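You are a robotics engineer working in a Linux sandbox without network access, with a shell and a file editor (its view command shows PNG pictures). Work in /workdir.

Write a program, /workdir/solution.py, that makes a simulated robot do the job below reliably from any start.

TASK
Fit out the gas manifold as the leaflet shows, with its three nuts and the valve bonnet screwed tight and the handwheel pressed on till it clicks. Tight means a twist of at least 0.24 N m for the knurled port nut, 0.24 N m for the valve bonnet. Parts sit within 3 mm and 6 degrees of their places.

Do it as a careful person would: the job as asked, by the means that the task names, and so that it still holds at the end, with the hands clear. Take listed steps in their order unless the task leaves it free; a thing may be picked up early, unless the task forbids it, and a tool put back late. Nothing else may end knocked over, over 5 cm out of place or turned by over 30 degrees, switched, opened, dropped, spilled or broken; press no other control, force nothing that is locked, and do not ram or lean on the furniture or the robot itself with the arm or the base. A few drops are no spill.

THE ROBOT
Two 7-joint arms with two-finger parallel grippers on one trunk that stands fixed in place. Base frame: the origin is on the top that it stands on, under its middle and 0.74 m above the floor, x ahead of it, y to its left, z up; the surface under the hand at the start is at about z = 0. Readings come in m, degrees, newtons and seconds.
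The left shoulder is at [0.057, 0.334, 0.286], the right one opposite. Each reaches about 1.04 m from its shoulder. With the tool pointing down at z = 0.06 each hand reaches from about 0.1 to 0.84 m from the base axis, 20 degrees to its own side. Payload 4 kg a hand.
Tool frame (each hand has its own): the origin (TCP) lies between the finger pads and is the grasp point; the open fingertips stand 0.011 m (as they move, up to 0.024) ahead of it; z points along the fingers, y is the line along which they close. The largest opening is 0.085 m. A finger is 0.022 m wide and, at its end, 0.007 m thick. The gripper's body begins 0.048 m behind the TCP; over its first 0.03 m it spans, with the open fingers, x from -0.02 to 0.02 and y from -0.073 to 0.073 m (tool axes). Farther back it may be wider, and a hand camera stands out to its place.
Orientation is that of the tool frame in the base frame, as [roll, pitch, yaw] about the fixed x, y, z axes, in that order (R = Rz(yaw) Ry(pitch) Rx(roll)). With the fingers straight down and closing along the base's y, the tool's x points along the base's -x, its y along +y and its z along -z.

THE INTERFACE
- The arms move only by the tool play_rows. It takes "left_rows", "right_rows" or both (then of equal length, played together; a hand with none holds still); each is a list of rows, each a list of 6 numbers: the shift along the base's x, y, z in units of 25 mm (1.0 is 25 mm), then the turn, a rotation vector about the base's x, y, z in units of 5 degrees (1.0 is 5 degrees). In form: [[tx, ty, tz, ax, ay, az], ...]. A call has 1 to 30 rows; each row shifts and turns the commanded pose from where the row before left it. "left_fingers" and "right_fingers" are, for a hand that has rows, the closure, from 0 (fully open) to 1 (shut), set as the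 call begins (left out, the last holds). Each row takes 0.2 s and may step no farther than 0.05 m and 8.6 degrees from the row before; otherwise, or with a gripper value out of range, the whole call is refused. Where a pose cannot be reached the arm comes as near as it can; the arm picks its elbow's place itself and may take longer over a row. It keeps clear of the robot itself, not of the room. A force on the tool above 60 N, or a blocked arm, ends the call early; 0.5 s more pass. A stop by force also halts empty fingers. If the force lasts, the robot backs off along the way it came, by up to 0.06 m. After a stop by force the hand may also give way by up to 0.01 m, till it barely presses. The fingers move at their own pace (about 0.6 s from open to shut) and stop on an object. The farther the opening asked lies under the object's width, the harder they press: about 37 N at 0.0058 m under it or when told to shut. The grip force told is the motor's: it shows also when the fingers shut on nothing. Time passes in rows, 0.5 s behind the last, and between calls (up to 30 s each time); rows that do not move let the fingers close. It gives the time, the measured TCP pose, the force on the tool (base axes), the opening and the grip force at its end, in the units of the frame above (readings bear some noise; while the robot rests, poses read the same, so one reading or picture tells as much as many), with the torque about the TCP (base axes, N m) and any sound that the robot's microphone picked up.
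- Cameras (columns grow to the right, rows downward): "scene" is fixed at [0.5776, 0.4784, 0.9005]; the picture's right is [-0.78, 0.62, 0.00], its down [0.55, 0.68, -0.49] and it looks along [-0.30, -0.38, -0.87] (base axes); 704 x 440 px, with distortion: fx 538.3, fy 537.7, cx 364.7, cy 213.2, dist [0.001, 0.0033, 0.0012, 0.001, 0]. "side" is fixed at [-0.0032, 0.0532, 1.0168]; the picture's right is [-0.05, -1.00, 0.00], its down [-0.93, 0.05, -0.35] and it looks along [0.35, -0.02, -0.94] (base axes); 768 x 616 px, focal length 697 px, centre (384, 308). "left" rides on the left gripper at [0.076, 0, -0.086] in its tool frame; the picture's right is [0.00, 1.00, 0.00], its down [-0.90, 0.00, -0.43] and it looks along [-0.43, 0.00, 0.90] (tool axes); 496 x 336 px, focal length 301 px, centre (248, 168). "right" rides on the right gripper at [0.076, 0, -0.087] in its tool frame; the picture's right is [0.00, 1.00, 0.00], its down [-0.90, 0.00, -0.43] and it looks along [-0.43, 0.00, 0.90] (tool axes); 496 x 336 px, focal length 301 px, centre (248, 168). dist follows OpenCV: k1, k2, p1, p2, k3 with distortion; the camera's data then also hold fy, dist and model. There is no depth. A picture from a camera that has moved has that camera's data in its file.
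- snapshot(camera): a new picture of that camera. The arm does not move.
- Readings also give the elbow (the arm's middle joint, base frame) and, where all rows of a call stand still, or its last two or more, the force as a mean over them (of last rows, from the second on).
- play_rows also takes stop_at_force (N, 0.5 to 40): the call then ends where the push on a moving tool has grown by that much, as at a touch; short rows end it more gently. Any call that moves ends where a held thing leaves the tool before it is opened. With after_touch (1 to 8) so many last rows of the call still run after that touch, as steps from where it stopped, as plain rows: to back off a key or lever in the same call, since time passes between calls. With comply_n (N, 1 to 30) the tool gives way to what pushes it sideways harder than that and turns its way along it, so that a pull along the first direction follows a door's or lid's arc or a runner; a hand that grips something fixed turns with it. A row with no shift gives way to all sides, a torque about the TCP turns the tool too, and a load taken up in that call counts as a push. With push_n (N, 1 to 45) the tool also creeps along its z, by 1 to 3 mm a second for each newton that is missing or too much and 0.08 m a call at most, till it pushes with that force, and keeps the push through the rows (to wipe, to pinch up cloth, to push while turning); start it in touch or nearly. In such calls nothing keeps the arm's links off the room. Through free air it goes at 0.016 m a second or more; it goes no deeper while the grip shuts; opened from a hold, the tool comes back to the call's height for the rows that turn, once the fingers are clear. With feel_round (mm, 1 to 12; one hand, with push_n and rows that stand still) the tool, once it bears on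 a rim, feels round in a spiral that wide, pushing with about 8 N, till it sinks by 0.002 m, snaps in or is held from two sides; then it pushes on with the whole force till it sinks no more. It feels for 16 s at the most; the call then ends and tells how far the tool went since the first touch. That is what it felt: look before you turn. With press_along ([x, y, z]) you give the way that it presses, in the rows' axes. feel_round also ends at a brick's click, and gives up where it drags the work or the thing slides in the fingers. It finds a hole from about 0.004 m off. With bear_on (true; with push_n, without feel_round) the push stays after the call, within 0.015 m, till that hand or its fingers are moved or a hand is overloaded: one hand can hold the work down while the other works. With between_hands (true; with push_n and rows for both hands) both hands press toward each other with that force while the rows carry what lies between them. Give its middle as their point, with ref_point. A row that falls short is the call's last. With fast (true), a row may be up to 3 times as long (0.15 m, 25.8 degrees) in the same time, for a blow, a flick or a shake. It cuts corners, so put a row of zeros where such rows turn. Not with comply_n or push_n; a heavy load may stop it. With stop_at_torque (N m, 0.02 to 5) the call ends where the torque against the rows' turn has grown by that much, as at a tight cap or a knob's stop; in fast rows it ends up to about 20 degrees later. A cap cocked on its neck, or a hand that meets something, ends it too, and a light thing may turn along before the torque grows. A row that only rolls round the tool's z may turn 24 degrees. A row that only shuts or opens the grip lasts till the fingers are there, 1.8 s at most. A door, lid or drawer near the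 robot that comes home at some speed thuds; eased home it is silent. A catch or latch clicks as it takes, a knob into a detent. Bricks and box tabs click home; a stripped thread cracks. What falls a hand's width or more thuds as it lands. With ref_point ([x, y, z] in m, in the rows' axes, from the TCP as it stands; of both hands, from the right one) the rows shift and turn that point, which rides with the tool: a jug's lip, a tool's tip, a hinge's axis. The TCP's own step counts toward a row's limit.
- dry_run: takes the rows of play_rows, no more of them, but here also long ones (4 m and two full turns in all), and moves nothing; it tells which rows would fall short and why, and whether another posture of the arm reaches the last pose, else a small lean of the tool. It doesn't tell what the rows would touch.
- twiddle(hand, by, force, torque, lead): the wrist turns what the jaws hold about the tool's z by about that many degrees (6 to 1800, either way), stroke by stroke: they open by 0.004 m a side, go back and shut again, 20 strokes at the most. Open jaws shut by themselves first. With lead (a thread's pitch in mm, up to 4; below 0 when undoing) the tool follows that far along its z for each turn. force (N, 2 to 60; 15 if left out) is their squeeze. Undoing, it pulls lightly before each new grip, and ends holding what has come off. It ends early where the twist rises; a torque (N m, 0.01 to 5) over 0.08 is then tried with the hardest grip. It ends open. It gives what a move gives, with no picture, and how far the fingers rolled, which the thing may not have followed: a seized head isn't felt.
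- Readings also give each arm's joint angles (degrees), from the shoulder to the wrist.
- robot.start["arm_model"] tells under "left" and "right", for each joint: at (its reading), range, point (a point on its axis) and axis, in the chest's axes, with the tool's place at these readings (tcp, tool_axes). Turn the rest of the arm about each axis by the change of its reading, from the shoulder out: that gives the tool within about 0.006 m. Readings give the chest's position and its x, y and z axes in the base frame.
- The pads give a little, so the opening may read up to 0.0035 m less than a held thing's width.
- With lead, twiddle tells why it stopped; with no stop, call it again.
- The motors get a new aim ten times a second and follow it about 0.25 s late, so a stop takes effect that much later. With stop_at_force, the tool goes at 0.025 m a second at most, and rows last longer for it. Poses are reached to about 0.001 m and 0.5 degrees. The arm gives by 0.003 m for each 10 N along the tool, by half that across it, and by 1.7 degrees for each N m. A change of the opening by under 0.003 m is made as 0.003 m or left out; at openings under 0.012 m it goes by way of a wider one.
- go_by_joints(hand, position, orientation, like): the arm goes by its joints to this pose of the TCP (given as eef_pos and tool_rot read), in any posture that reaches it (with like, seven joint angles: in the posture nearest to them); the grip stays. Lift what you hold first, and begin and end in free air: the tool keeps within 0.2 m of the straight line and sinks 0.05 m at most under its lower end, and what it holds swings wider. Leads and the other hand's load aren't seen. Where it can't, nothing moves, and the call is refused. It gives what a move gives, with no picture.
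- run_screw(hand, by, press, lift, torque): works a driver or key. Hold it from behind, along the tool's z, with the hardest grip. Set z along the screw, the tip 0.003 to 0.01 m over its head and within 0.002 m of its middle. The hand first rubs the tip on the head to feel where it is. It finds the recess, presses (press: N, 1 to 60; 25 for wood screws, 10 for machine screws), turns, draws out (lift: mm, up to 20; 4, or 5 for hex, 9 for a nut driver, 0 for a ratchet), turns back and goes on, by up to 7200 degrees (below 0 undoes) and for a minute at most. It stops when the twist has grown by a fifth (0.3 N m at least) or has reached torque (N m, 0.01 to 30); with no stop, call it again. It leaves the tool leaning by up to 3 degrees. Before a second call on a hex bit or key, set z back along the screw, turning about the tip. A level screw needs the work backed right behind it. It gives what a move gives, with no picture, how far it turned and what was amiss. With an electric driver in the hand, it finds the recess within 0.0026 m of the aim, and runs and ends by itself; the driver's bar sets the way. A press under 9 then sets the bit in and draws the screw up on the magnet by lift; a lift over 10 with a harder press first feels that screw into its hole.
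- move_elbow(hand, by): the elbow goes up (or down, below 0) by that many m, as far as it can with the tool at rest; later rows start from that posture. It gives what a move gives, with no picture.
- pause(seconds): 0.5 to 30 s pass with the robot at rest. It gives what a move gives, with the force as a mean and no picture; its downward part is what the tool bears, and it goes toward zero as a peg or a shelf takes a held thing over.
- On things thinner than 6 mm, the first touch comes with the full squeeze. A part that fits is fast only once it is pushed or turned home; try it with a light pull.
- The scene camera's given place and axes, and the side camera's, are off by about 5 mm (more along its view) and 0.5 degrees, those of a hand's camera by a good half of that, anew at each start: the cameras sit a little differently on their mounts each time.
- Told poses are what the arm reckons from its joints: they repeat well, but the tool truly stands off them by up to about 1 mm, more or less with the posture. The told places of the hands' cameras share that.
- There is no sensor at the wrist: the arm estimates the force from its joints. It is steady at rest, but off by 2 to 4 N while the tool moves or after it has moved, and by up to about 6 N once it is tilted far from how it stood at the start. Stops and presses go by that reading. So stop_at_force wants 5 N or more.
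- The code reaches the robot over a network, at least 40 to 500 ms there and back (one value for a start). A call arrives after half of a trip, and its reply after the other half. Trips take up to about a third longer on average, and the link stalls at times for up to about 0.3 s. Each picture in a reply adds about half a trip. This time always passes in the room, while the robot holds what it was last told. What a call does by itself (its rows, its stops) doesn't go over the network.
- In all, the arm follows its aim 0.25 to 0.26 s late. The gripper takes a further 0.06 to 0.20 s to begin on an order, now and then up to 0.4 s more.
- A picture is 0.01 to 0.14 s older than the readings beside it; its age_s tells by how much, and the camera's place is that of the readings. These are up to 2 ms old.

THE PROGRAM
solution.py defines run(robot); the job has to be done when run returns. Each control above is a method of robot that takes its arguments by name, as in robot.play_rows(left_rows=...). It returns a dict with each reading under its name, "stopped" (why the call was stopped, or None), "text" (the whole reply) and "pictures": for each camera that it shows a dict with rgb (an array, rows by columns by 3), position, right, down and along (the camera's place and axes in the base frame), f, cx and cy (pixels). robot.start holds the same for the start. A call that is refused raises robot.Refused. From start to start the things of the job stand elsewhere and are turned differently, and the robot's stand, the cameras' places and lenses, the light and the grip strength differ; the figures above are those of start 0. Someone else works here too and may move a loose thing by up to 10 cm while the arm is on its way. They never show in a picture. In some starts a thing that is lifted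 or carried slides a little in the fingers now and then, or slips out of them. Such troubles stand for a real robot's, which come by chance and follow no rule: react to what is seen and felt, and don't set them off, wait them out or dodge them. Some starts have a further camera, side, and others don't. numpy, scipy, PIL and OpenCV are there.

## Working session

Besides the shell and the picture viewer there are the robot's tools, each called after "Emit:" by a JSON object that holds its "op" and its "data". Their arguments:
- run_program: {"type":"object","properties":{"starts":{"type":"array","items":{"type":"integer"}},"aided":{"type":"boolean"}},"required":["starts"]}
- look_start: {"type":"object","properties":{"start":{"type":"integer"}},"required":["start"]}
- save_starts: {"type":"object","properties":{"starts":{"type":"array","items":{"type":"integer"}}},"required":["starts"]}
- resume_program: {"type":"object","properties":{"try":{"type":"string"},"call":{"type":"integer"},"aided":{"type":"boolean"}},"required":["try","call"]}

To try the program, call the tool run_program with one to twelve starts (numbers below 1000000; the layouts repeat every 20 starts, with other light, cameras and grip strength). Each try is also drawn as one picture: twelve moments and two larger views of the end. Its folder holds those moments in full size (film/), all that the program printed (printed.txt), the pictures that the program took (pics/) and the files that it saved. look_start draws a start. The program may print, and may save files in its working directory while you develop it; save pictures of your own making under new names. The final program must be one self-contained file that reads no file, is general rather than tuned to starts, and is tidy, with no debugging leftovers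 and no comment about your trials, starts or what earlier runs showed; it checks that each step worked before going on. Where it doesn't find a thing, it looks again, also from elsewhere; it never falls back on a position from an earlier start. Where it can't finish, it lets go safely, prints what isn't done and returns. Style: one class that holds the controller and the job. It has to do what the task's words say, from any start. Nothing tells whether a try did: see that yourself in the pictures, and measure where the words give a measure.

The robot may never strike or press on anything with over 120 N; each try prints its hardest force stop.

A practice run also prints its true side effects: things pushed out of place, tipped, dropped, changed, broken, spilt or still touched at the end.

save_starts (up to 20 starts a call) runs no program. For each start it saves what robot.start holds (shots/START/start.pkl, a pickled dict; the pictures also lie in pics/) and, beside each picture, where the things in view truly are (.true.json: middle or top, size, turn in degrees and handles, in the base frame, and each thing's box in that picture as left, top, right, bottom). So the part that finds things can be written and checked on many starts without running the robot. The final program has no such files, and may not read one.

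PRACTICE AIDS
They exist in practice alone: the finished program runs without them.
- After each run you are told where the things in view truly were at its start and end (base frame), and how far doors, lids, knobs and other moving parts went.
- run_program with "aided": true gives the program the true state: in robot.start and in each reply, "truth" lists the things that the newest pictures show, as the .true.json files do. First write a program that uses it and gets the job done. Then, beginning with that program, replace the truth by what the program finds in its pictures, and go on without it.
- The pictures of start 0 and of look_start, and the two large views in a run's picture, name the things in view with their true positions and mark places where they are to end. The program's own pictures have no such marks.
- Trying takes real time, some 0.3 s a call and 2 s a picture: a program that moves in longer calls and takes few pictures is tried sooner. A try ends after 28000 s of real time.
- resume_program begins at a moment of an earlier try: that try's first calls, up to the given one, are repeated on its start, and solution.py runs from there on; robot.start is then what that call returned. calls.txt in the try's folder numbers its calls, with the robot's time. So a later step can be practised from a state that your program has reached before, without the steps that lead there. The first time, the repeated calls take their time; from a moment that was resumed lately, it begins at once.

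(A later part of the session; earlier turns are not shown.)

Emit:
{"op": "run_program", "data": {"starts": [22,29,30,32,34,35,36,26], "aided": true}}

```text
start 22: the program ran to its end; ended at 584 s after 283 calls; force stops 0; side effects: none; picture: runs/022_start22/film.png
truly, at the start (base frame, m): seal ring middle [0.36, 0.27, 0.021], turned -90.0 degrees; brass ferrule middle [0.194, 0.056, 0.011], turned 82.0 degrees; copper inlet pipe middle [0.46, 0.168, 0.049], turned -90.0 degrees; seal ring middle [0.36, 0.215, 0.021], turned -90.0 degrees; brass ferrule middle [0.287, 0.05, 0.017], turned 120.0 degrees; ceramic probe tube middle [0.46, 0.272, 0.049], turned -90.0 degrees; seal ring middle [0.36, 0.16, 0.021], turned -90.0 degrees; brass ferrule middle [0.283, -0.018, 0.017], turned 65.0 degrees; blanking rod middle [0.46, 0.22, 0.049], turned -90.0 degrees; valve poppet middle [0.446, -0.357, 0.024], turned -135.0 degrees; knurled port nut middle [0.318, -0.297, 0.022], turned 83.0 degrees; knurled port nut middle [0.191, -0.058, 0.018], turned 32.0 degrees; knurled port nut middle [0.218, -0.226, 0.022], turned -104.0 degrees; valve bonnet middle [0.443, -0.476, 0.026], turned -172.0 degrees; valve handwheel middle [0.526, -0.403, 0.019], turned -40.0 degrees; wool carton middle [0.684, -0.17, 0.495], turned -93.0 degrees
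truly, at the end (base frame, m): seal ring middle [0.415, -0.03, 0.094], turned -136.0 degrees; brass ferrule middle [0.194, 0.056, 0.011], turned 82.0 degrees; copper inlet pipe middle [0.46, 0.168, 0.049], turned -90.0 degrees; seal ring middle [0.416, 0.05, 0.094], turned -100.0 degrees; brass ferrule middle [0.287, 0.05, 0.017], turned 120.0 degrees; ceramic probe tube middle [0.46, 0.272, 0.049], turned -90.0 degrees; seal ring middle [0.445, 0.05, 0.024], turned -98.0 degrees; brass ferrule middle [0.283, -0.018, 0.017], turned 65.0 degrees; blanking rod middle [0.46, 0.22, 0.049], turned -90.0 degrees; valve poppet middle [0.446, -0.357, 0.024], turned -136.0 degrees; knurled port nut middle [0.318, -0.297, 0.022], turned 83.0 degrees; knurled port nut middle [0.191, -0.058, 0.018], turned 32.0 degrees; knurled port nut middle [0.218, -0.226, 0.022], turned -104.0 degrees; valve bonnet middle [0.443, -0.476, 0.026], turned -172.0 degrees; valve handwheel middle [0.526, -0.403, 0.019], turned -40.0 degrees; gas manifold middle [0.415, -0.07, 0.054], turned -90.0 degrees
Stopped: no grasp was found for the ring.
Not done: ring at BLANK, ferrule at GAS, ferrule at PROBE, ferrule at BLANK, copper pipe at GAS, ceramic tube at PROBE, blanking rod at BLANK, nut at GAS, nut at PROBE, nut at BLANK, poppet at VENT, bonnet at VENT, handwheel at VENT

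start 29: the program ran to its end; ended at 554 s after 292 calls; force stops 0; side effects: none; picture: runs/022_start29/film.png
truly, at the start (base frame, m): seal ring middle [0.36, 0.32, 0.021], turned -90.0 degrees; brass ferrule middle [0.292, 0.348, 0.017], turned -56.0 degrees; copper inlet pipe middle [0.46, 0.218, 0.049], turned -90.0 degrees; seal ring middle [0.36, 0.265, 0.021], turned -90.0 degrees; brass ferrule middle [0.186, 0.065, 0.007], turned 73.0 degrees; ceramic probe tube middle [0.46, 0.322, 0.049], turned -90.0 degrees; seal ring middle [0.36, 0.21, 0.021], turned -90.0 degrees; brass ferrule middle [0.194, 0.123, 0.007], turned 48.0 degrees; blanking rod middle [0.46, 0.27, 0.049], turned -90.0 degrees; valve poppet middle [0.526, -0.27, 0.024], turned 104.0 degrees; knurled port nut middle [0.255, 0.034, 0.022], turned 62.0 degrees; knurled port nut middle [0.218, -0.283, 0.022], turned 111.0 degrees; knurled port nut middle [0.249, -0.101, 0.022], turned -118.0 degrees; valve bonnet middle [0.368, -0.277, 0.031], turned 49.0 degrees; valve handwheel middle [0.339, -0.385, 0.019], turned -138.0 degrees; fuse carton middle [0.695, -0.24, 0.483], turned -86.0 degrees
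truly, at the end (base frame, m): seal ring middle [0.415, 0.021, 0.094], turned -133.0 degrees; brass ferrule middle [0.292, 0.348, 0.017], turned -56.0 degrees; copper inlet pipe middle [0.46, 0.218, 0.049], turned -90.0 degrees; seal ring middle [0.365, 0.193, 0.012], turned -107.0 degrees; brass ferrule middle [0.186, 0.065, 0.007], turned 73.0 degrees; ceramic probe tube middle [0.46, 0.322, 0.049], turned -90.0 degrees; seal ring middle [0.415, 0.1, 0.094], turned -100.0 degrees; brass ferrule middle [0.194, 0.123, 0.007], turned 48.0 degrees; blanking rod middle [0.46, 0.27, 0.049], turned -90.0 degrees; valve poppet middle [0.526, -0.27, 0.024], turned 104.0 degrees; knurled port nut middle [0.255, 0.034, 0.022], turned 62.0 degrees; knurled port nut middle [0.218, -0.283, 0.022], turned 111.0 degrees; knurled port nut middle [0.249, -0.101, 0.022], turned -118.0 degrees; valve bonnet middle [0.368, -0.277, 0.031], turned 49.0 degrees; valve handwheel middle [0.339, -0.385, 0.019], turned -138.0 degrees; gas manifold middle [0.415, -0.02, 0.054], turned -90.0 degrees
Stopped: the fingers missed the ring.
Not done: ring at BLANK, ferrule at GAS, ferrule at PROBE, ferrule at BLANK, copper pipe at GAS, ceramic tube at PROBE, blanking rod at BLANK, nut at GAS, nut at PROBE, nut at BLANK, poppet at VENT, bonnet at VENT, handwheel at VENT

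start 30: the program ran to its end; ended at 1446 s after 739 calls; force stops 0; side effects: none; picture: runs/022_start30/film.png
truly, at the start (base frame, m): seal ring middle [0.36, 0.27, 0.021], turned -90.0 degrees; brass ferrule middle [0.225, 0.16, 0.017], turned -117.0 degrees; copper inlet pipe middle [0.46, 0.168, 0.049], turned -90.0 degrees; seal ring middle [0.36, 0.215, 0.021], turned -90.0 degrees; brass ferrule middle [0.185, -0.083, 0.007], turned 103.0 degrees; ceramic probe tube middle [0.46, 0.272, 0.049], turned -90.0 degrees; seal ring middle [0.36, 0.16, 0.021], turned -90.0 degrees; brass ferrule middle [0.31, 0.195, 0.017], turned 110.0 degrees; blanking rod middle [0.46, 0.22, 0.049], turned -90.0 degrees; valve poppet middle [0.481, -0.42, 0.024], turned 54.0 degrees; knurled port nut middle [0.294, 0.002, 0.022], turned -86.0 degrees; knurled port nut middle [0.291, -0.2, 0.022], turned 152.0 degrees; knurled port nut middle [0.3, -0.349, 0.022], turned 127.0 degrees; valve bonnet middle [0.376, -0.316, 0.031], turned 89.0 degrees; valve handwheel middle [0.419, -0.412, 0.019], turned -71.0 degrees; bolt carton middle [0.693, 0.07, 0.485], turned -86.0 degrees
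truly, at the end (base frame, m): seal ring middle [0.413, -0.11, 0.094], turned -136.0 degrees; copper inlet pipe middle [0.413, 0.05, 0.111], turned -100.0 degrees; seal ring middle [0.413, -0.03, 0.094], turned -113.0 degrees; brass ferrule middle [0.413, -0.03, 0.103], turned 71.0 degrees; ceramic probe tube middle [0.413, -0.03, 0.111], turned -121.0 degrees; seal ring middle [0.414, 0.05, 0.094], turned -102.0 degrees; brass ferrule middle [0.413, 0.05, 0.103], turned 98.0 degrees; blanking rod middle [0.413, -0.11, 0.111], turned -130.0 degrees; valve poppet middle [0.412, -0.19, 0.095], turned 96.0 degrees; knurled port nut middle [0.413, -0.11, 0.102], turned -129.0 degrees; knurled port nut middle [0.413, 0.05, 0.102], turned 135.0 degrees; knurled port nut middle [0.413, -0.03, 0.102], turned 140.0 degrees; valve bonnet middle [0.413, -0.19, 0.11], turned 86.0 degrees; valve handwheel middle [0.413, -0.19, 0.128], turned -27.0 degrees; gas manifold middle [0.413, -0.07, 0.054], turned -90.0 degrees; manifold kit board middle [0.37, -0.07, 0.015], turned -90.0 degrees
The manifold is fitted out.

start 32: the program ran to its end; ended at 1093 s after 588 calls; force stops 0; side effects: none; picture: runs/022_start32/film.png
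truly, at the start (base frame, m): seal ring middle [0.36, 0.37, 0.021], turned -90.0 degrees; brass ferrule middle [0.176, 0.167, 0.007], turned 160.0 degrees; copper inlet pipe middle [0.46, 0.268, 0.049], turned -90.0 degrees; seal ring middle [0.36, 0.315, 0.021], turned -90.0 degrees; brass ferrule middle [0.266, 0.249, 0.017], turned -168.0 degrees; ceramic probe tube middle [0.46, 0.372, 0.049], turned -90.0 degrees; seal ring middle [0.36, 0.26, 0.021], turned -90.0 degrees; brass ferrule middle [0.305, 0.255, 0.017], turned -105.0 degrees; blanking rod middle [0.46, 0.32, 0.049], turned -90.0 degrees; valve poppet middle [0.467, -0.347, 0.024], turned 158.0 degrees; knurled port nut middle [0.184, -0.102, 0.012], turned 31.0 degrees; knurled port nut middle [0.177, 0.003, 0.012], turned 127.0 degrees; knurled port nut middle [0.187, -0.218, 0.017], turned 152.0 degrees; valve bonnet middle [0.408, -0.35, 0.031], turned 83.0 degrees; valve handwheel middle [0.433, -0.234, 0.019], turned 65.0 degrees; gas manifold middle [0.415, 0.03, 0.054], turned -90.0 degrees
truly, at the end (base frame, m): brass ferrule middle [0.415, -0.01, 0.103], turned 160.0 degrees; copper inlet pipe middle [0.415, 0.15, 0.111], turned -113.0 degrees; seal ring middle [0.415, 0.07, 0.094], turned -121.0 degrees; brass ferrule middle [0.415, 0.15, 0.103], turned 175.0 degrees; ceramic probe tube middle [0.415, 0.07, 0.111], turned -145.0 degrees; seal ring middle [0.415, 0.15, 0.094], turned -100.0 degrees; brass ferrule middle [0.415, 0.07, 0.103], turned -138.0 degrees; blanking rod middle [0.406, 0.215, 0.049], turned -110.0 degrees; valve poppet middle [0.467, -0.347, 0.024], turned 158.0 degrees; knurled port nut middle [0.184, -0.102, 0.012], turned 31.0 degrees; knurled port nut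 middle [0.177, 0.003, 0.012], turned 127.0 degrees; knurled port nut middle [0.187, -0.218, 0.017], turned 152.0 degrees; valve bonnet middle [0.408, -0.35, 0.031], turned 83.0 degrees; valve handwheel middle [0.433, -0.234, 0.019], turned 65.0 degrees; gas manifold middle [0.415, 0.03, 0.054], turned -90.0 degrees; manifold kit board middle [0.37, 0.03, 0.015], turned -90.0 degrees
Stopped: the right camera cannot get a view of [ 0.464 -0.051  0.03 ].
Not done: blanking rod at BLANK, nut at GAS, nut at PROBE, nut at BLANK, poppet at VENT, bonnet at VENT, handwheel at VENT

start 34: the program ran to its end; ended at 580 s after 337 calls; force stops 0; side effects: none; picture: runs/022_start34/film.png
truly, at the start (base frame, m): seal ring middle [0.31, 0.22, 0.021], turned -90.0 degrees; brass ferrule middle [0.171, 0.108, 0.017], turned -115.0 degrees; copper inlet pipe middle [0.41, 0.118, 0.049], turned -90.0 degrees; seal ring middle [0.31, 0.165, 0.021], turned -90.0 degrees; brass ferrule middle [0.228, -0.02, 0.017], turned -119.0 degrees; ceramic probe tube middle [0.41, 0.222, 0.049], turned -90.0 degrees; seal ring middle [0.31, 0.11, 0.021], turned -90.0 degrees; brass ferrule middle [0.179, -0.046, 0.017], turned 24.0 degrees; blanking rod middle [0.41, 0.17, 0.049], turned -90.0 degrees; valve poppet middle [0.276, -0.451, 0.024], turned 152.0 degrees; knurled port nut middle [0.246, -0.146, 0.022], turned -124.0 degrees; knurled port nut middle [0.168, 0.017, 0.022], turned -143.0 degrees; knurled port nut middle [0.212, -0.277, 0.022], turned -17.0 degrees; valve bonnet middle [0.389, -0.396, 0.031], turned 0.0 degrees; valve handwheel middle [0.422, -0.476, 0.019], turned 113.0 degrees; manifold leaflet middle [0.59, -0.12, 0.133], turned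 -90.0 degrees
truly, at the end (base frame, m): seal ring middle [0.366, -0.16, 0.094], turned -126.0 degrees; brass ferrule middle [0.365, -0.16, 0.103], turned -100.0 degrees; copper inlet pipe middle [0.402, 0.052, 0.028], turned -4.0 degrees; seal ring middle [0.366, -0.08, 0.094], turned -118.0 degrees; brass ferrule middle [0.365, 0.0, 0.103], turned -144.0 degrees; ceramic probe tube middle [0.41, 0.222, 0.049], turned -90.0 degrees; seal ring middle [0.366, 0.0, 0.094], turned -89.0 degrees; brass ferrule middle [0.365, -0.08, 0.103], turned -11.0 degrees; blanking rod middle [0.41, 0.17, 0.049], turned -90.0 degrees; valve poppet middle [0.276, -0.451, 0.024], turned 152.0 degrees; knurled port nut middle [0.246, -0.146, 0.022], turned -124.0 degrees; knurled port nut middle [0.168, 0.017, 0.022], turned -143.0 degrees; knurled port nut middle [0.212, -0.277, 0.022], turned -17.0 degrees; valve bonnet middle [0.389, -0.396, 0.031], turned 0.0 degrees; valve handwheel middle [0.422, -0.476, 0.019], turned 113.0 degrees; gas manifold middle [0.365, -0.12, 0.054], turned -90.0 degrees
Stopped: no grasp was found for the copper pipe.
Not done: copper pipe at GAS, ceramic tube at PROBE, blanking rod at BLANK, nut at GAS, nut at PROBE, nut at BLANK, poppet at VENT, bonnet at VENT, handwheel at VENT

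start 35: the program ran to its end; ended at 4628 s after 2425 calls; force stops 0; side effects: none; picture: runs/022_start35/film.png
truly, at the start (base frame, m): seal ring middle [0.36, 0.32, 0.021], turned -90.0 degrees; brass ferrule middle [0.305, 0.282, 0.017], turned 77.0 degrees; copper inlet pipe middle [0.46, 0.218, 0.049], turned -90.0 degrees; seal ring middle [0.36, 0.265, 0.021], turned -90.0 degrees; brass ferrule middle [0.274, 0.338, 0.017], turned -165.0 degrees; ceramic probe tube middle [0.46, 0.322, 0.049], turned -90.0 degrees; seal ring middle [0.36, 0.21, 0.021], turned -90.0 degrees; brass ferrule middle [0.282, 0.065, 0.017], turned 165.0 degrees; blanking rod middle [0.46, 0.27, 0.049], turned -90.0 degrees; valve poppet middle [0.406, -0.262, 0.024], turned 162.0 degrees; knurled port nut middle [0.172, -0.205, 0.012], turned 160.0 degrees; knurled port nut middle [0.176, -0.117, 0.012], turned -44.0 degrees; knurled port nut middle [0.291, -0.045, 0.022], turned 32.0 degrees; valve bonnet middle [0.52, -0.404, 0.031], turned 39.0 degrees; valve handwheel middle [0.345, -0.267, 0.019], turned 142.0 degrees; gas manifold middle [0.415, -0.02, 0.054], turned -90.0 degrees
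truly, at the end (base frame, m): seal ring middle [0.413, -0.057, 0.094], turned -132.0 degrees; brass ferrule middle [0.413, 0.023, 0.103], turned 51.0 degrees; copper inlet pipe middle [0.413, 0.103, 0.111], turned -95.0 degrees; seal ring middle [0.413, 0.023, 0.094], turned -128.0 degrees; brass ferrule middle [0.413, -0.057, 0.103], turned 167.0 degrees; ceramic probe tube middle [0.414, 0.023, 0.111], turned -130.0 degrees; seal ring middle [0.413, 0.103, 0.094], turned -109.0 degrees; brass ferrule middle [0.413, 0.103, 0.103], turned -165.0 degrees; blanking rod middle [0.413, -0.057, 0.111], turned -138.0 degrees; valve poppet middle [0.406, -0.262, 0.024], turned 162.0 degrees; knurled port nut middle [0.172, -0.205, 0.012], turned 160.0 degrees; knurled port nut middle [0.176, -0.117, 0.012], turned -44.0 degrees; knurled port nut middle [0.291, -0.045, 0.022], turned 32.0 degrees; valve bonnet middle [0.52, -0.404, 0.031], turned 39.0 degrees; valve handwheel middle [0.345, -0.267, 0.019], turned 142.0 degrees; gas manifold middle [0.413, -0.017, 0.054], turned -90.0 degrees
Stopped: no grasp was found for the blanking rod.
Not done: blanking rod at BLANK, nut at GAS, nut at PROBE, nut at BLANK, poppet at VENT, bonnet at VENT, handwheel at VENT

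start 36: the program ran to its end; ended at 1495 s after 775 calls; force stops 0; side effects: none; picture: runs/022_start36/film.png
truly, at the start (base frame, m): seal ring middle [0.31, 0.32, 0.021], turned -90.0 degrees; brass ferrule middle [0.158, 0.173, 0.017], turned 29.0 degrees; copper inlet pipe middle [0.41, 0.218, 0.049], turned -90.0 degrees; seal ring middle [0.31, 0.265, 0.021], turned -90.0 degrees; brass ferrule middle [0.165, 0.045, 0.017], turned -60.0 degrees; ceramic probe tube middle [0.41, 0.322, 0.049], turned -90.0 degrees; seal ring middle [0.31, 0.21, 0.021], turned -90.0 degrees; brass ferrule middle [0.213, -0.048, 0.017], turned 124.0 degrees; blanking rod middle [0.41, 0.27, 0.049], turned -90.0 degrees; valve poppet middle [0.398, -0.308, 0.024], turned 171.0 degrees; knurled port nut middle [0.18, -0.127, 0.022], turned 175.0 degrees; knurled port nut middle [0.252, -0.344, 0.022], turned -51.0 degrees; knurled port nut middle [0.17, -0.312, 0.022], turned 58.0 degrees; valve bonnet middle [0.47, -0.277, 0.031], turned -180.0 degrees; valve handwheel middle [0.461, -0.397, 0.019], turned -102.0 degrees; fuse carton middle [0.645, -0.24, 0.483], turned -86.0 degrees
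truly, at the end (base frame, m): seal ring middle [0.364, 0.021, 0.094], turned -133.0 degrees; brass ferrule middle [0.363, -0.06, 0.103], turned 56.0 degrees; copper inlet pipe middle [0.364, 0.1, 0.111], turned -109.0 degrees; seal ring middle [0.364, 0.1, 0.094], turned -108.0 degrees; brass ferrule middle [0.364, 0.1, 0.103], turned -31.0 degrees; ceramic probe tube middle [0.364, 0.02, 0.111], turned -121.0 degrees; seal ring middle [0.363, -0.06, 0.094], turned -124.0 degrees; brass ferrule middle [0.364, 0.02, 0.103], turned 110.0 degrees; blanking rod middle [0.363, -0.06, 0.111], turned -130.0 degrees; valve poppet middle [0.364, -0.14, 0.095], turned -159.0 degrees; knurled port nut middle [0.364, -0.06, 0.102], turned 133.0 degrees; knurled port nut middle [0.364, 0.1, 0.102], turned -47.0 degrees; knurled port nut middle [0.364, 0.02, 0.102], turned 72.0 degrees; valve bonnet middle [0.363, -0.14, 0.11], turned -174.0 degrees; valve handwheel middle [0.363, -0.14, 0.128], turned -62.0 degrees; gel carton middle [0.639, -0.36, 0.508], turned -88.0 degrees
The manifold is fitted out.

start 26: the program ran to its end; ended at 1642 s after 822 calls; force stops 0; side effects: none; picture: runs/022_start26/film.png
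truly, at the start (base frame, m): seal ring middle [0.36, 0.37, 0.021], turned -90.0 degrees; brass ferrule middle [0.186, 0.163, 0.01], turned 92.0 degrees; copper inlet pipe middle [0.46, 0.268, 0.049], turned -90.0 degrees; seal ring middle [0.36, 0.315, 0.021], turned -90.0 degrees; brass ferrule middle [0.278, 0.242, 0.017], turned 60.0 degrees; ceramic probe tube middle [0.46, 0.372, 0.049], turned -90.0 degrees; seal ring middle [0.36, 0.26, 0.021], turned -90.0 degrees; brass ferrule middle [0.242, 0.432, 0.007], turned 67.0 degrees; blanking rod middle [0.46, 0.32, 0.049], turned -90.0 degrees; valve poppet middle [0.529, -0.35, 0.024], turned -23.0 degrees; knurled port nut middle [0.308, -0.25, 0.022], turned 2.0 degrees; knurled port nut middle [0.186, -0.197, 0.012], turned 128.0 degrees; knurled port nut middle [0.286, 0.028, 0.022], turned 54.0 degrees; valve bonnet middle [0.437, -0.223, 0.031], turned -112.0 degrees; valve handwheel middle [0.335, -0.333, 0.019], turned -104.0 degrees; gas manifold middle [0.415, 0.03, 0.054], turned -90.0 degrees
truly, at the end (base frame, m): seal ring middle [0.414, -0.01, 0.094], turned -144.0 degrees; brass ferrule middle [0.415, 0.15, 0.103], turned -177.0 degrees; copper inlet pipe middle [0.415, 0.15, 0.111], turned -116.0 degrees; seal ring middle [0.414, 0.07, 0.094], turned -121.0 degrees; brass ferrule middle [0.414, 0.07, 0.103], turned 38.0 degrees; ceramic probe tube middle [0.414, 0.07, 0.111], turned -140.0 degrees; seal ring middle [0.415, 0.15, 0.094], turned -100.0 degrees; brass ferrule middle [0.414, -0.01, 0.103], turned -37.0 degrees; blanking rod middle [0.413, -0.01, 0.111], turned -135.0 degrees; valve poppet middle [0.413, -0.09, 0.095], turned 5.0 degrees; knurled port nut middle [0.414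, 0.07, 0.102], turned 25.0 degrees; knurled port nut middle [0.415, 0.15, 0.102], turned 139.0 degrees; knurled port nut middle [0.414, -0.01, 0.102], turned 54.0 degrees; valve bonnet middle [0.413, -0.09, 0.11], turned -110.0 degrees; valve handwheel middle [0.413, -0.09, 0.128], turned -74.0 degrees; gas manifold middle [0.414, 0.03, 0.054], turned -90.0 degrees
The manifold is fitted out.
```

```bash
cd /workdir; ls runs | tail -9; grep "TROUBLE\|INJECT" runs/022*/log.txt | cut -c15-130 | sed 's/\/log.txt:/ /; s/\([ [(-]\)0\./\1./g'
```

```text
021_start37
022_start22
022_start26
022_start29
022_start30
022_start32
022_start34
022_start35
022_start36
22 97 p33 195s INJECT drop ring [.4447 .05 .1395]
22 97 p33 195s TROUBLE the ring is not in the fingers
22 225 p60 429s TROUBLE no loose ring was found
22 246 p66 470s TROUBLE no grasp was found for the ring
22 253 p69 484s TROUBLE no grasp was found for the ring
22 260 p72 498s TROUBLE no grasp was found for the ring
22 267 p75 531s TROUBLE no grasp was found for the ring
22 274 p78 543s TROUBLE no grasp was found for the ring
22 281 p81 575s TROUBLE no grasp was found for the ring
26 193 p48 371s INJECT drop ferrule [.3778 .1492 .1433]
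26 193 p48 371s TROUBLE the ferrule is not in the fingers
26 440 p105 865s INJECT drop nut [.2858 .0276 .1549]
26 440 p105 865s TROUBLE the nut is not in the fingers
26 686 p132 1375s INJECT drop poppet [ .5294 -.3513 .0879]
26 686 p132 1375s TROUBLE the poppet is not in the fingers
29 123 p36 239s INJECT drop ring [.3656 .1942 .1091]
29 123 p36 239s TROUBLE the ring is not in the fingers
29 194 p51 373s TROUBLE the fingers missed the ring
29 210 p55 402s TROUBLE the fingers missed the ring
29 225 p59 429s TROUBLE the fingers missed the ring
29 240 p63 455s TROUBLE the fingers missed the ring
29 255 p67 480s TROUBLE the fingers missed the ring
29 271 p71 510s TROUBLE the fingers missed the ring
29 286 p75 538s TROUBLE the fingers missed the ring
30 334 p79 636s INJECT drop blanking rod [.4585 .2195 .0968]
30 334 p79 636s TROUBLE the left arm stopped short: the held thing left the tool
30 382 p89 724s INJECT drop nut [.2935 .0011 .0725]
30 382 p89 724s TROUBLE the nut is not in the fingers
32 191 p48 332s INJECT drop ferrule [.3042 .2552 .0625]
32 191 p48 332s TROUBLE the ferrule is not in the fingers
32 281 p71 472s INJECT drop copper pipe [.458 .2677 .1203]
32 281 p71 472s TROUBLE the copper pipe is not in the fingers
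32 322 p82 531s TROUBLE the fingers missed the ceramic tube
32 333 p84 546s TROUBLE the fingers missed the ceramic tube
32 344 p86 562s TROUBLE the fingers missed the ceramic tube
32 381 p94 622s TROUBLE the blanking rod is not in the fingers
32 519 p151 853s TROUBLE no grasp was found for the blanking rod
32 584 p177 969s TROUBLE the right camera cannot get a view of [ .464 -.051 .03 ]
32 585 p177 1000s TROUBLE the right camera cannot get a view of [ .464 -.051 .03 ]
32 586 p177 1031s TROUBLE the right camera cannot get a view of [ .464 -.051 .03 ]
32 587 p177 1062s TROUBLE the right camera cannot get a view of [ .464 -.051 .03 ]
32 588 p177 1093s TROUBLE the right camera cannot get a view of [ .464 -.051 .03 ]
34 281 p69 479s INJECT drop copper pipe [.4094 .0992 .1375]
34 281 p69 479s TROUBLE the copper pipe is not in the fingers
34 297 p75 502s TROUBLE no grasp was found for the copper pipe
34 304 p78 516s TROUBLE no grasp was found for the copper pipe
34 311 p81 527s TROUBLE no grasp was found for the copper pipe
34 319 p84 542s TROUBLE no grasp was found for the copper pipe
34 327 p87 556s TROUBLE no grasp was found for the copper pipe
34 334 p90 569s TROUBLE no grasp was found for the copper pipe
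35 323 p79 572s INJECT drop blanking rod [ .4148 -.0608 .1873]
35 323 p79 572s TROUBLE the blanking rod is not in the fingers
35 469 p135 849s TROUBLE no grasp was found for the blanking rod
35 476 p138 860s TROUBLE no grasp was found for the blanking rod
35 1099 p376 2030s TROUBLE no loose blanking rod was found
35 1530 p536 2874s TROUBLE no loose blanking rod was found
35 1971 p699 3762s TROUBLE no loose blanking rod was found
35 2423 p865 4619s TROUBLE no grasp was found for the blanking rod
36 85 p31 168s INJECT drop ring [.3101 .2109 .0659]
36 85 p31 168s TROUBLE the ring is not in the fingers
36 373 p91 688s INJECT drop nut [ .1823 -.1266 .17 ]
36 373 p91 688s TROUBLE the nut is not in the fingers
36 664 p131 1293s INJECT drop bonnet [ .4704 -.2769 .0495]
36 664 p131 1293s TROUBLE the right arm stopped short: the held thing left the tool
```

```bash
cd /workdir; ls; wc -l src/*.py; cat src/00_head.py src/10_shapes.py
```

```text
build.py
collect.py
dev.py
ed.py
explore_lib.py
fk.py
lg.sh
off.py
old_head.py
pics
pics.py
runs
seg.sh
shots
show.py
solution.py
src
start0
t1.py
t10.py
t11.py
t12.py
t13.py
t14.py
t15.py
t16.py
t17.py
t18.py
t2.py
t3.py
t4.py
t5.py
t6.py
t7.py
t8.py
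t9.py
tmp
tools.py
under.py
x1.py
x2.py
x3.py
x4.py
  204 src/00_head.py
   99 src/10_shapes.py
  270 src/15_motion.py
  266 src/20_vision.py
  300 src/30_find.py
  301 src/40_handle.py
  297 src/50_job.py
 1737 total
"""Fit out the gas manifold: rings, ferrules, tubes, nuts, poppet, bonnet and handwheel.

Everything is found with the two hand cameras, by fitting models of the round parts to the edges
in the pictures.  Lengths are in metres and angles in degrees.  A tool pose is the array
(x, y, z, heading, pitch): the fingers point down, tipped by pitch about their closing line and
then turned by heading about the vertical.  A body is a kind of thing with a centre and an axis.
A step that fails raises RuntimeError; the job then tidies up and tries that part again.
"""
import collections
import contextlib
import itertools
from types import SimpleNamespace

import cv2
import numpy as np
from scipy.spatial.transform import Rotation

UP = np.array([0.0, 0.0, 1.0])

# The robot.
SIDE = {"left": 1, "right": -1}
OTHER = {"left": "right", "right": "left"}
SHOULDER = {"left": np.array([0.06, 0.33, 0.286]), "right": np.array([0.06, -0.33, 0.286])}
READY = {hand: np.array([0.39, 0.40 * side, 0.21, 50.0 * side, 0.0]) for hand, side in SIDE.items()}
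UPPER_ARM, FOREARM, WRIST_TO_TCP = 0.4208, 0.3143, 0.31
JOINT_LOW = np.array([-150, 1, -1, 20, -120, 10, -167])
JOINT_HIGH = np.array([150, 110, 1, 143, 120, 113, 167])
MAST = [((-0.11, -0.05, 0.0), (0.05, 0.05, 0.8)), ((0.0, -0.03, 0.07), (0.088, 0.03, 0.115))]
FULL_OPENING = 0.085
HALF_PAD = 0.011
CAMERA_PLACE = np.array([0.0763, 0.0, -0.0861])
CAMERA_AXES = np.array([[0.0, 1.0, 0.0], [-0.9027, 0.0, -0.4303], [-0.4303, 0.0, 0.9027]])
STILL = [0.0] * 6
BACK_OFF, LIFT = 0.045, 0.035
PITCHES = range(-45, 61, 5)

# Edge fitting; step and noise are in pixels, a score is the mean strength of the edges met.
EDGE_STEP = 0.5
EDGE_NOISE = 1.5
GOOD_SCORE, FAIR_SCORE = 0.36, 0.25
# The tool's heading and pitch, the slant of the view and its place along the manifold.
CALIBRATION_VIEWS = ((0, -15, 35, 0.0), (0, 15, 0, -0.1), (0, 15, 0, 0.1), (90, 0, 20, 0.0),
                     (180, 0, 20, 0.05), (180, 25, 0, -0.05))
# Where a target may lie in a picture, right and down from its middle, clear of the fingers.
PICTURE_PLACES = (*itertools.product((-0.45, 0.0, 0.45), (-0.34, -0.12)), (0.0, 0.1))
# Distance and slant of the views; each search takes the next.
SURVEY_VIEWS = ((0.32, 0), (0.29, 0), (0.30, 30))

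# The kit, in the frame of the manifold: origin on the bench under its middle, y along it.
PORT_TOP = 0.098
PORTS = {"GAS": 0.12, "PROBE": 0.04, "BLANK": -0.04, "VENT": -0.12}
PEGS = [(-0.055, 0.23, 0.021), (-0.055, 0.285, 0.021), (-0.055, 0.34, 0.021)]
RACK_HOLES = [(0.045, 0.238, 0.049), (0.045, 0.29, 0.049), (0.045, 0.342, 0.049)]
BOARD = ((-0.21, -0.39, 0.0), (0.12, 0.39, 0.01))
LABEL = ((-0.21, -0.075, 0.01), (-0.19, 0.075, 0.01))
PLATE = ((-0.05, -0.17, 0.0), (0.05, 0.17, 0.02))
PIPE = ((-0.022, -0.185, 0.034), (0.022, 0.185, 0.078))
RACK = ((0.03, 0.215, 0.0), (0.06, 0.37, 0.03))
LEAFLET = ((0.125, -0.215, 0.0), (0.30, 0.215, 0.28))
SHELF = ((0.19, -1.0, 0.42), (0.5, 1.0, 0.8))
WORK_AREA = ((-0.31, -0.5, -1.0), (0.24, 0.52, 1.0))
WALLS = [((0.32, -1.0, 0.0), (0.5, 1.0, 1.0)), ((-0.6, 0.70, 0.0), (0.5, 1.0, 1.0)),
         ((-0.6, 0.65, 0.42), (0.5, 1.0, 1.0))]  # the last leaves the elbow room to swing

# The leaflet's steps, in order.
TUBES = {"GAS": "copper pipe", "PROBE": "ceramic tube", "BLANK": "blanking rod"}
STEPS = ([("ring", port) for port in TUBES] + [("ferrule", port) for port in TUBES]
         + [(tube, port) for port, tube in TUBES.items()] + [("nut", port) for port in TUBES]
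         + [("poppet", "VENT"), ("bonnet", "VENT"), ("handwheel", "VENT")])
SCATTERED = ("ferrule", "nut", "poppet", "bonnet", "handwheel")
THREADED = ("nut", "bonnet")
THREAD_TURN, STROKE = 1080, 280
TIGHT = 0.28
# Sideways steps, along the tool's x and y, at which a tube is tried on its ferrule.
HOPS = 0.0013 * np.array([(-1, 0), (1, 0), (0, 1), (0, -1), (-2, 0), (2, 0),
                          (-1.2, 1), (-1.2, -1), (1.2, 1), (1.2, -1)])
TRIES = 7


def unit(vector):
    return vector / np.maximum(np.linalg.norm(vector, axis=-1, keepdims=True), 1e-12)


def dot(first, second):
    return (first * second).sum(-1)


def wrap(degrees):
    return (degrees + 180) % 360 - 180


def tilt_of(axis):
    return np.degrees(np.arccos(np.clip(axis[..., 2], -1, 1)))


def about(axis, degrees):
    return Rotation.from_rotvec(np.asarray(axis) * degrees, degrees=True).as_matrix()


def combinations(*ranges):
    return np.array(list(itertools.product(*ranges)), float)


def grid(reach, step, heights=(0.0,)):
    """Shifts on a level square grid, repeated at the given heights."""
    line = np.arange(-reach, reach + step / 2, step)
    return combinations(line, line, heights)


def cross_axes(axis):
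    """Two unit vectors at right angles to the axis and to each other."""
    first = unit(np.cross(axis, (1.0, 0.0, 0.0) if abs(axis[0]) < 0.9 else (0.0, 1.0, 0.0)))
    return first, np.cross(axis, first)


def corners(box):
    return combinations(*zip(*box))


def box_distance(points, box):
    low, high = np.array(box)
    beyond = np.maximum(low - points, points - high)
    return np.linalg.norm(np.maximum(beyond, 0), axis=-1) + np.minimum(beyond.max(axis=-1), 0)


def tool_axes(poses):
    """Columns: the tool's x, y and z in the base frame."""
    return Rotation.from_euler("ZY", poses[..., 3:], degrees=True).as_matrix() * (-1, 1, -1)


def shifted(poses, shift):
    moved = np.array(poses, float)
    moved[..., :3] += shift
    return moved


def backed_off(poses):
    return shifted(poses, -BACK_OFF * tool_axes(poses)[..., 2])


def poses_placing(tool_point, places, angles):
    """The poses with these headings and pitches that bring a point of the tool to the places."""
    poses = np.concatenate([np.zeros(np.shape(angles)[:-1] + (3,)), angles], axis=-1)
    return shifted(poses, places - dot(tool_axes(poses), np.asarray(tool_point)[..., None, :]))


def between(start, end, step, turn):
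    """Evenly spaced poses after start, up to end."""
    count = max(np.linalg.norm((end - start)[:3]) / step, np.linalg.norm((end - start)[3:]) / turn)
    return np.linspace(start, end, max(int(np.ceil(count)), 1) + 1)[1:]


def posture(hand, poses):
    """Joint angles and elbow place of an arm that takes the poses with its elbow highest."""
    mirror = np.array([1, SIDE[hand], 1])
    axes = tool_axes(poses)
    tool_x, tool_z = axes[..., 0] * mirror, axes[..., 2] * mirror
    span = poses[..., :3] * mirror - WRIST_TO_TCP * tool_z - SHOULDER["left"]
    length, out = np.linalg.norm(span, axis=-1), unit(span * (1, 1, 0))
    bend = np.arccos(np.clip((length ** 2 - UPPER_ARM ** 2 - FOREARM ** 2)
                             / (2 * UPPER_ARM * FOREARM), -1, 1))
    lean = (np.arccos(span[..., 2] / length)
            - np.arctan2(FOREARM * np.sin(bend), UPPER_ARM + FOREARM * np.cos(bend)))
    upper, fore, under = (np.sin(angle)[..., None] * out + np.cos(angle)[..., None] * UP
                          for angle in (lean, lean + bend, lean + bend + np.pi / 2))
    hinge = unit(np.cross(fore, tool_z))
    joints = [-np.arctan2(out[..., 1], out[..., 0]), lean, 0 * lean, bend,
              np.arctan2(dot(tool_z, np.cross(UP, out)), dot(tool_z, under)),
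              np.arccos(np.clip(dot(tool_z, fore), -1, 1)),
              np.arctan2(-dot(tool_x, hinge), -dot(tool_x, np.cross(hinge, tool_z)))]
    return np.degrees(np.stack(joints, axis=-1)), (SHOULDER["left"] + UPPER_ARM * upper) * mirror


def tip_reach(opening):
    """How far the fingertips stand ahead of the TCP at an opening."""
    swing = 0.0376 - (FULL_OPENING - opening) / 2
    return 0.011 + 0.97 * (np.sqrt(0.0571 ** 2 - swing ** 2) - 0.043)


def tool_balls(opening):
    """Balls (x, y, z, radius) that cover the fingers, the gripper and the wrist."""
    pad, tip = opening / 2, tip_reach(opening)
    quarter = [(0.0105, pad + 0.0005, tip - 0.0005, 0.0005),
               (0.0105, pad + 0.007, tip - 0.0005, 0.0005),
               (0.0, pad + 0.0035, tip - 0.0035, 0.0035), (0.006, pad + 0.006, tip - 0.011, 0.006),
               (0.0, pad + 0.013, tip - 0.024, 0.013), (0.0, pad + 0.018, tip - 0.045, 0.018),
               (0.0, 0.05, -0.06, 0.024), (0.0, 0.02, -0.07, 0.022), (0.0, 0.0, -0.095, 0.046)]
    balls = [np.multiply(ball, (x, y, 1, 1)) for ball in quarter for x in (1, -1) for y in (1, -1)]
    balls += [(0.0, 0.0, z, 0.05) for z in np.linspace(-0.14, -WRIST_TO_TCP, 5)]
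    for y in (1, -1):
        balls += [(0.081, 0.01 * y, -0.092, 0.031), (0.05, 0.028 * y, -0.165, 0.026),
                  (-0.052, 0.008 * y, -0.09, 0.026)]
    return np.unique(np.array(balls) + 0.0, axis=0)


def arm_balls(hand, poses, opening):
    """Centres and radii of balls that cover an arm from its elbow on, at each of the poses."""
    balls, axes = tool_balls(opening), tool_axes(poses)
    wrist, elbow = poses[:, :3] - WRIST_TO_TCP * axes[..., 2], posture(hand, poses)[1]
    centres = np.concatenate([poses[:, None, :3] + balls[:, :3] @ axes.transpose(0, 2, 1),
                              np.linspace(elbow, wrist, 4, endpoint=False, axis=1)], axis=1)
    return centres, np.r_[balls[:, 3], 0.09, 0.075, 0.065, 0.06]


def shape(outline, creases=(), colour=None, unseen=(), seat=0.0, pinch=0.0, sinks=0.0):
    """A solid of revolution from its section, given in mm as (radius, height) counter-clockwise.

    The corners listed in creases show as edges even against the thing itself; those in unseen
    never do.  For a part, seat is the height of its centre when fitted, sinks how far above that
    it is let go, and pinch how far above its centre the fingertips go.
    """
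    section = np.array(outline, float) / 1000
    sides = np.roll(section, -1, axis=0) - section
    filled = cv2.fillPoly(np.zeros((400, 120), np.uint8),
                          [np.round(section * 4000 + (0, 200)).astype(np.int32)], 1)
    thick = section[section[:, 0] > 0.9 * section[:, 0].max(), 1]
    return SimpleNamespace(
        barrel=np.arange(thick.min(), thick.max(), 0.0005), section=section, normals=unit(sides[:, ::-1] * (1, -1)), creases=creases, unseen=unseen,
        colour=colour, solid=cv2.erode(filled, np.ones((3, 3))) > 0, radius=section[:, 0].max(),
        foot=section[:, 1].min(), top=section[:, 1].max(), seat=seat, rest=seat + sinks, pinch=pinch)


def tube(bore, colour):
    return shape([(bore, -38.6), (5.85, -38.6), (5.85, 38.6), (bore, 38.6)], (0, 1, 2, 3), colour,
                 seat=0.111, pinch=0.012)


CORD = [(8.0 + 1.5 * np.cos(angle), 1.5 * np.sin(angle)) for angle in np.radians(range(0, 360, 30))]
SHAPES = {
    "arm base": shape([(0, -170), (48, -170), (48, 170), (0, 170)]),
    "peg": shape([(0, -11), (8, -11), (8, -2), (5.4, -2), (5.4, 3), (0, 3)]),
    "bare spot": shape([(0, -40), (6, -40), (6, -39), (0, -39)]),
    "rack hole": shape([(6.5, -39), (15, -39), (15, -19), (6.5, -19)]),
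    "port": shape([(6.3, -40), (13.2, -40), (13.2, -12), (13.2, -0.1), (10.3, -0.3), (10.3, -6),
                   (6.3, -6)], (3, 4, 6), unseen=(0, 1, 2)),
    "vent": shape([(7.25, -40), (13.2, -40), (13.2, -12), (13.2, -0.1), (7.25, -0.3)], (3, 4),
                  "brass", unseen=(0, 1, 2)),
    "ring": shape(CORD, (), "green", seat=0.094, pinch=-0.003, sinks=0.008),
    "ring's hole": shape(CORD, (), "green", unseen=(9, 10, 11, 0, 1, 2, 3)),
    "ferrule": shape([(6.2, -6.4), (9.75, -6.3), (9.75, 6.5), (6.2, 6.6)], (0, 1, 2, 3), "brass",
                     seat=0.103, pinch=-0.002),
    "copper pipe": tube(4.6, "copper"),
    "ceramic tube": tube(4.0, "white"),
    "blanking rod": tube(0.0, "black"),
    "nut": shape([(14.4, -11.7), (17.75, -11.7), (17.75, 11.4), (6.3, 11.8), (6.3, 6.5),
                  (14.4, 6.5)], (0, 1, 2, 3), seat=0.102, pinch=-0.008, sinks=0.0045),
    "poppet": shape([(0, -13), (6.9, -13), (6.9, 13.1), (0, 13.1)], (1, 2), "blue",
                    seat=0.0955, pinch=0.0045),
    "bonnet": shape([(14.4, -20.6), (17.75, -20.6), (17.75, 2.4), (7.9, 2.4), (7.9, 8.8), (4, 8.8),
                     (4, 20.5), (0, 20.5), (0, -1), (14.4, -1)], (0, 1, 2, 4, 6), "brass",
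                    seat=0.110, pinch=-0.016, sinks=0.0045),
    "handwheel": shape([(4.2, -8.8), (16, -8.8), (20, -5.5), (20.6, 8.8), (0, 8.8), (0, 3),
                        (4.2, 3)], (0, 3), "red", seat=0.128, pinch=-0.005, sinks=0.002),
}
EITHER_WAY_UP = ("ring", "ferrule", "poppet", *TUBES.values())


def body(kind, centre, axis=UP, stand=None):
    """A thing somewhere; stand is the peg, rack hole or spot where it is kept upright, if any."""
    return SimpleNamespace(kind=kind, shape=SHAPES[kind], centre=np.array(centre, float),
                           axis=unit(np.array(axis, float)), stand=stand, score=0.0, missed=0,
                           clicked=False, checked=False)


def radius_and_height(thing, points):
    offset = points - thing.centre
    height = offset @ thing.axis
    return np.sqrt(np.maximum(dot(offset, offset) - height ** 2, 0)), height


def inside(thing, points):
    radius, height = radius_and_height(thing, points)
    rows = np.clip(np.round(height * 4000) + 200, 0, 399).astype(int)
    return thing.shape.solid[rows, np.minimum(np.round(radius * 4000), 119).astype(int)]


def body_distance(points, thing):
    """Distance from the points to the cylinder round a thing."""
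    form = thing.shape
    return box_distance(np.stack(radius_and_height(thing, points), axis=-1),
                        ((-form.radius, form.foot), (form.radius, form.top)))


def rim_points(thing):
    """Points round the corners of a thing's section."""
    first, second = cross_axes(thing.axis)
    out = np.array([np.cos(angle) * first + np.sin(angle) * second
                    for angle in np.radians(np.arange(0, 360, 45))])
    return np.concatenate([thing.centre + radius * out + height * thing.axis
                           for radius, height in thing.shape.section])


def resting_height(form, tilt):
    """How high the centre of a thing that leans by tilt stands above its lowest point."""
    angle = np.radians(tilt)
    return (form.section @ (abs(np.sin(angle)), -np.cos(angle))).max(axis=0) + 0.0004


def apart(first, second):
    """Level distance between points."""
    return np.linalg.norm(first[..., :2] - second[..., :2], axis=-1)
```

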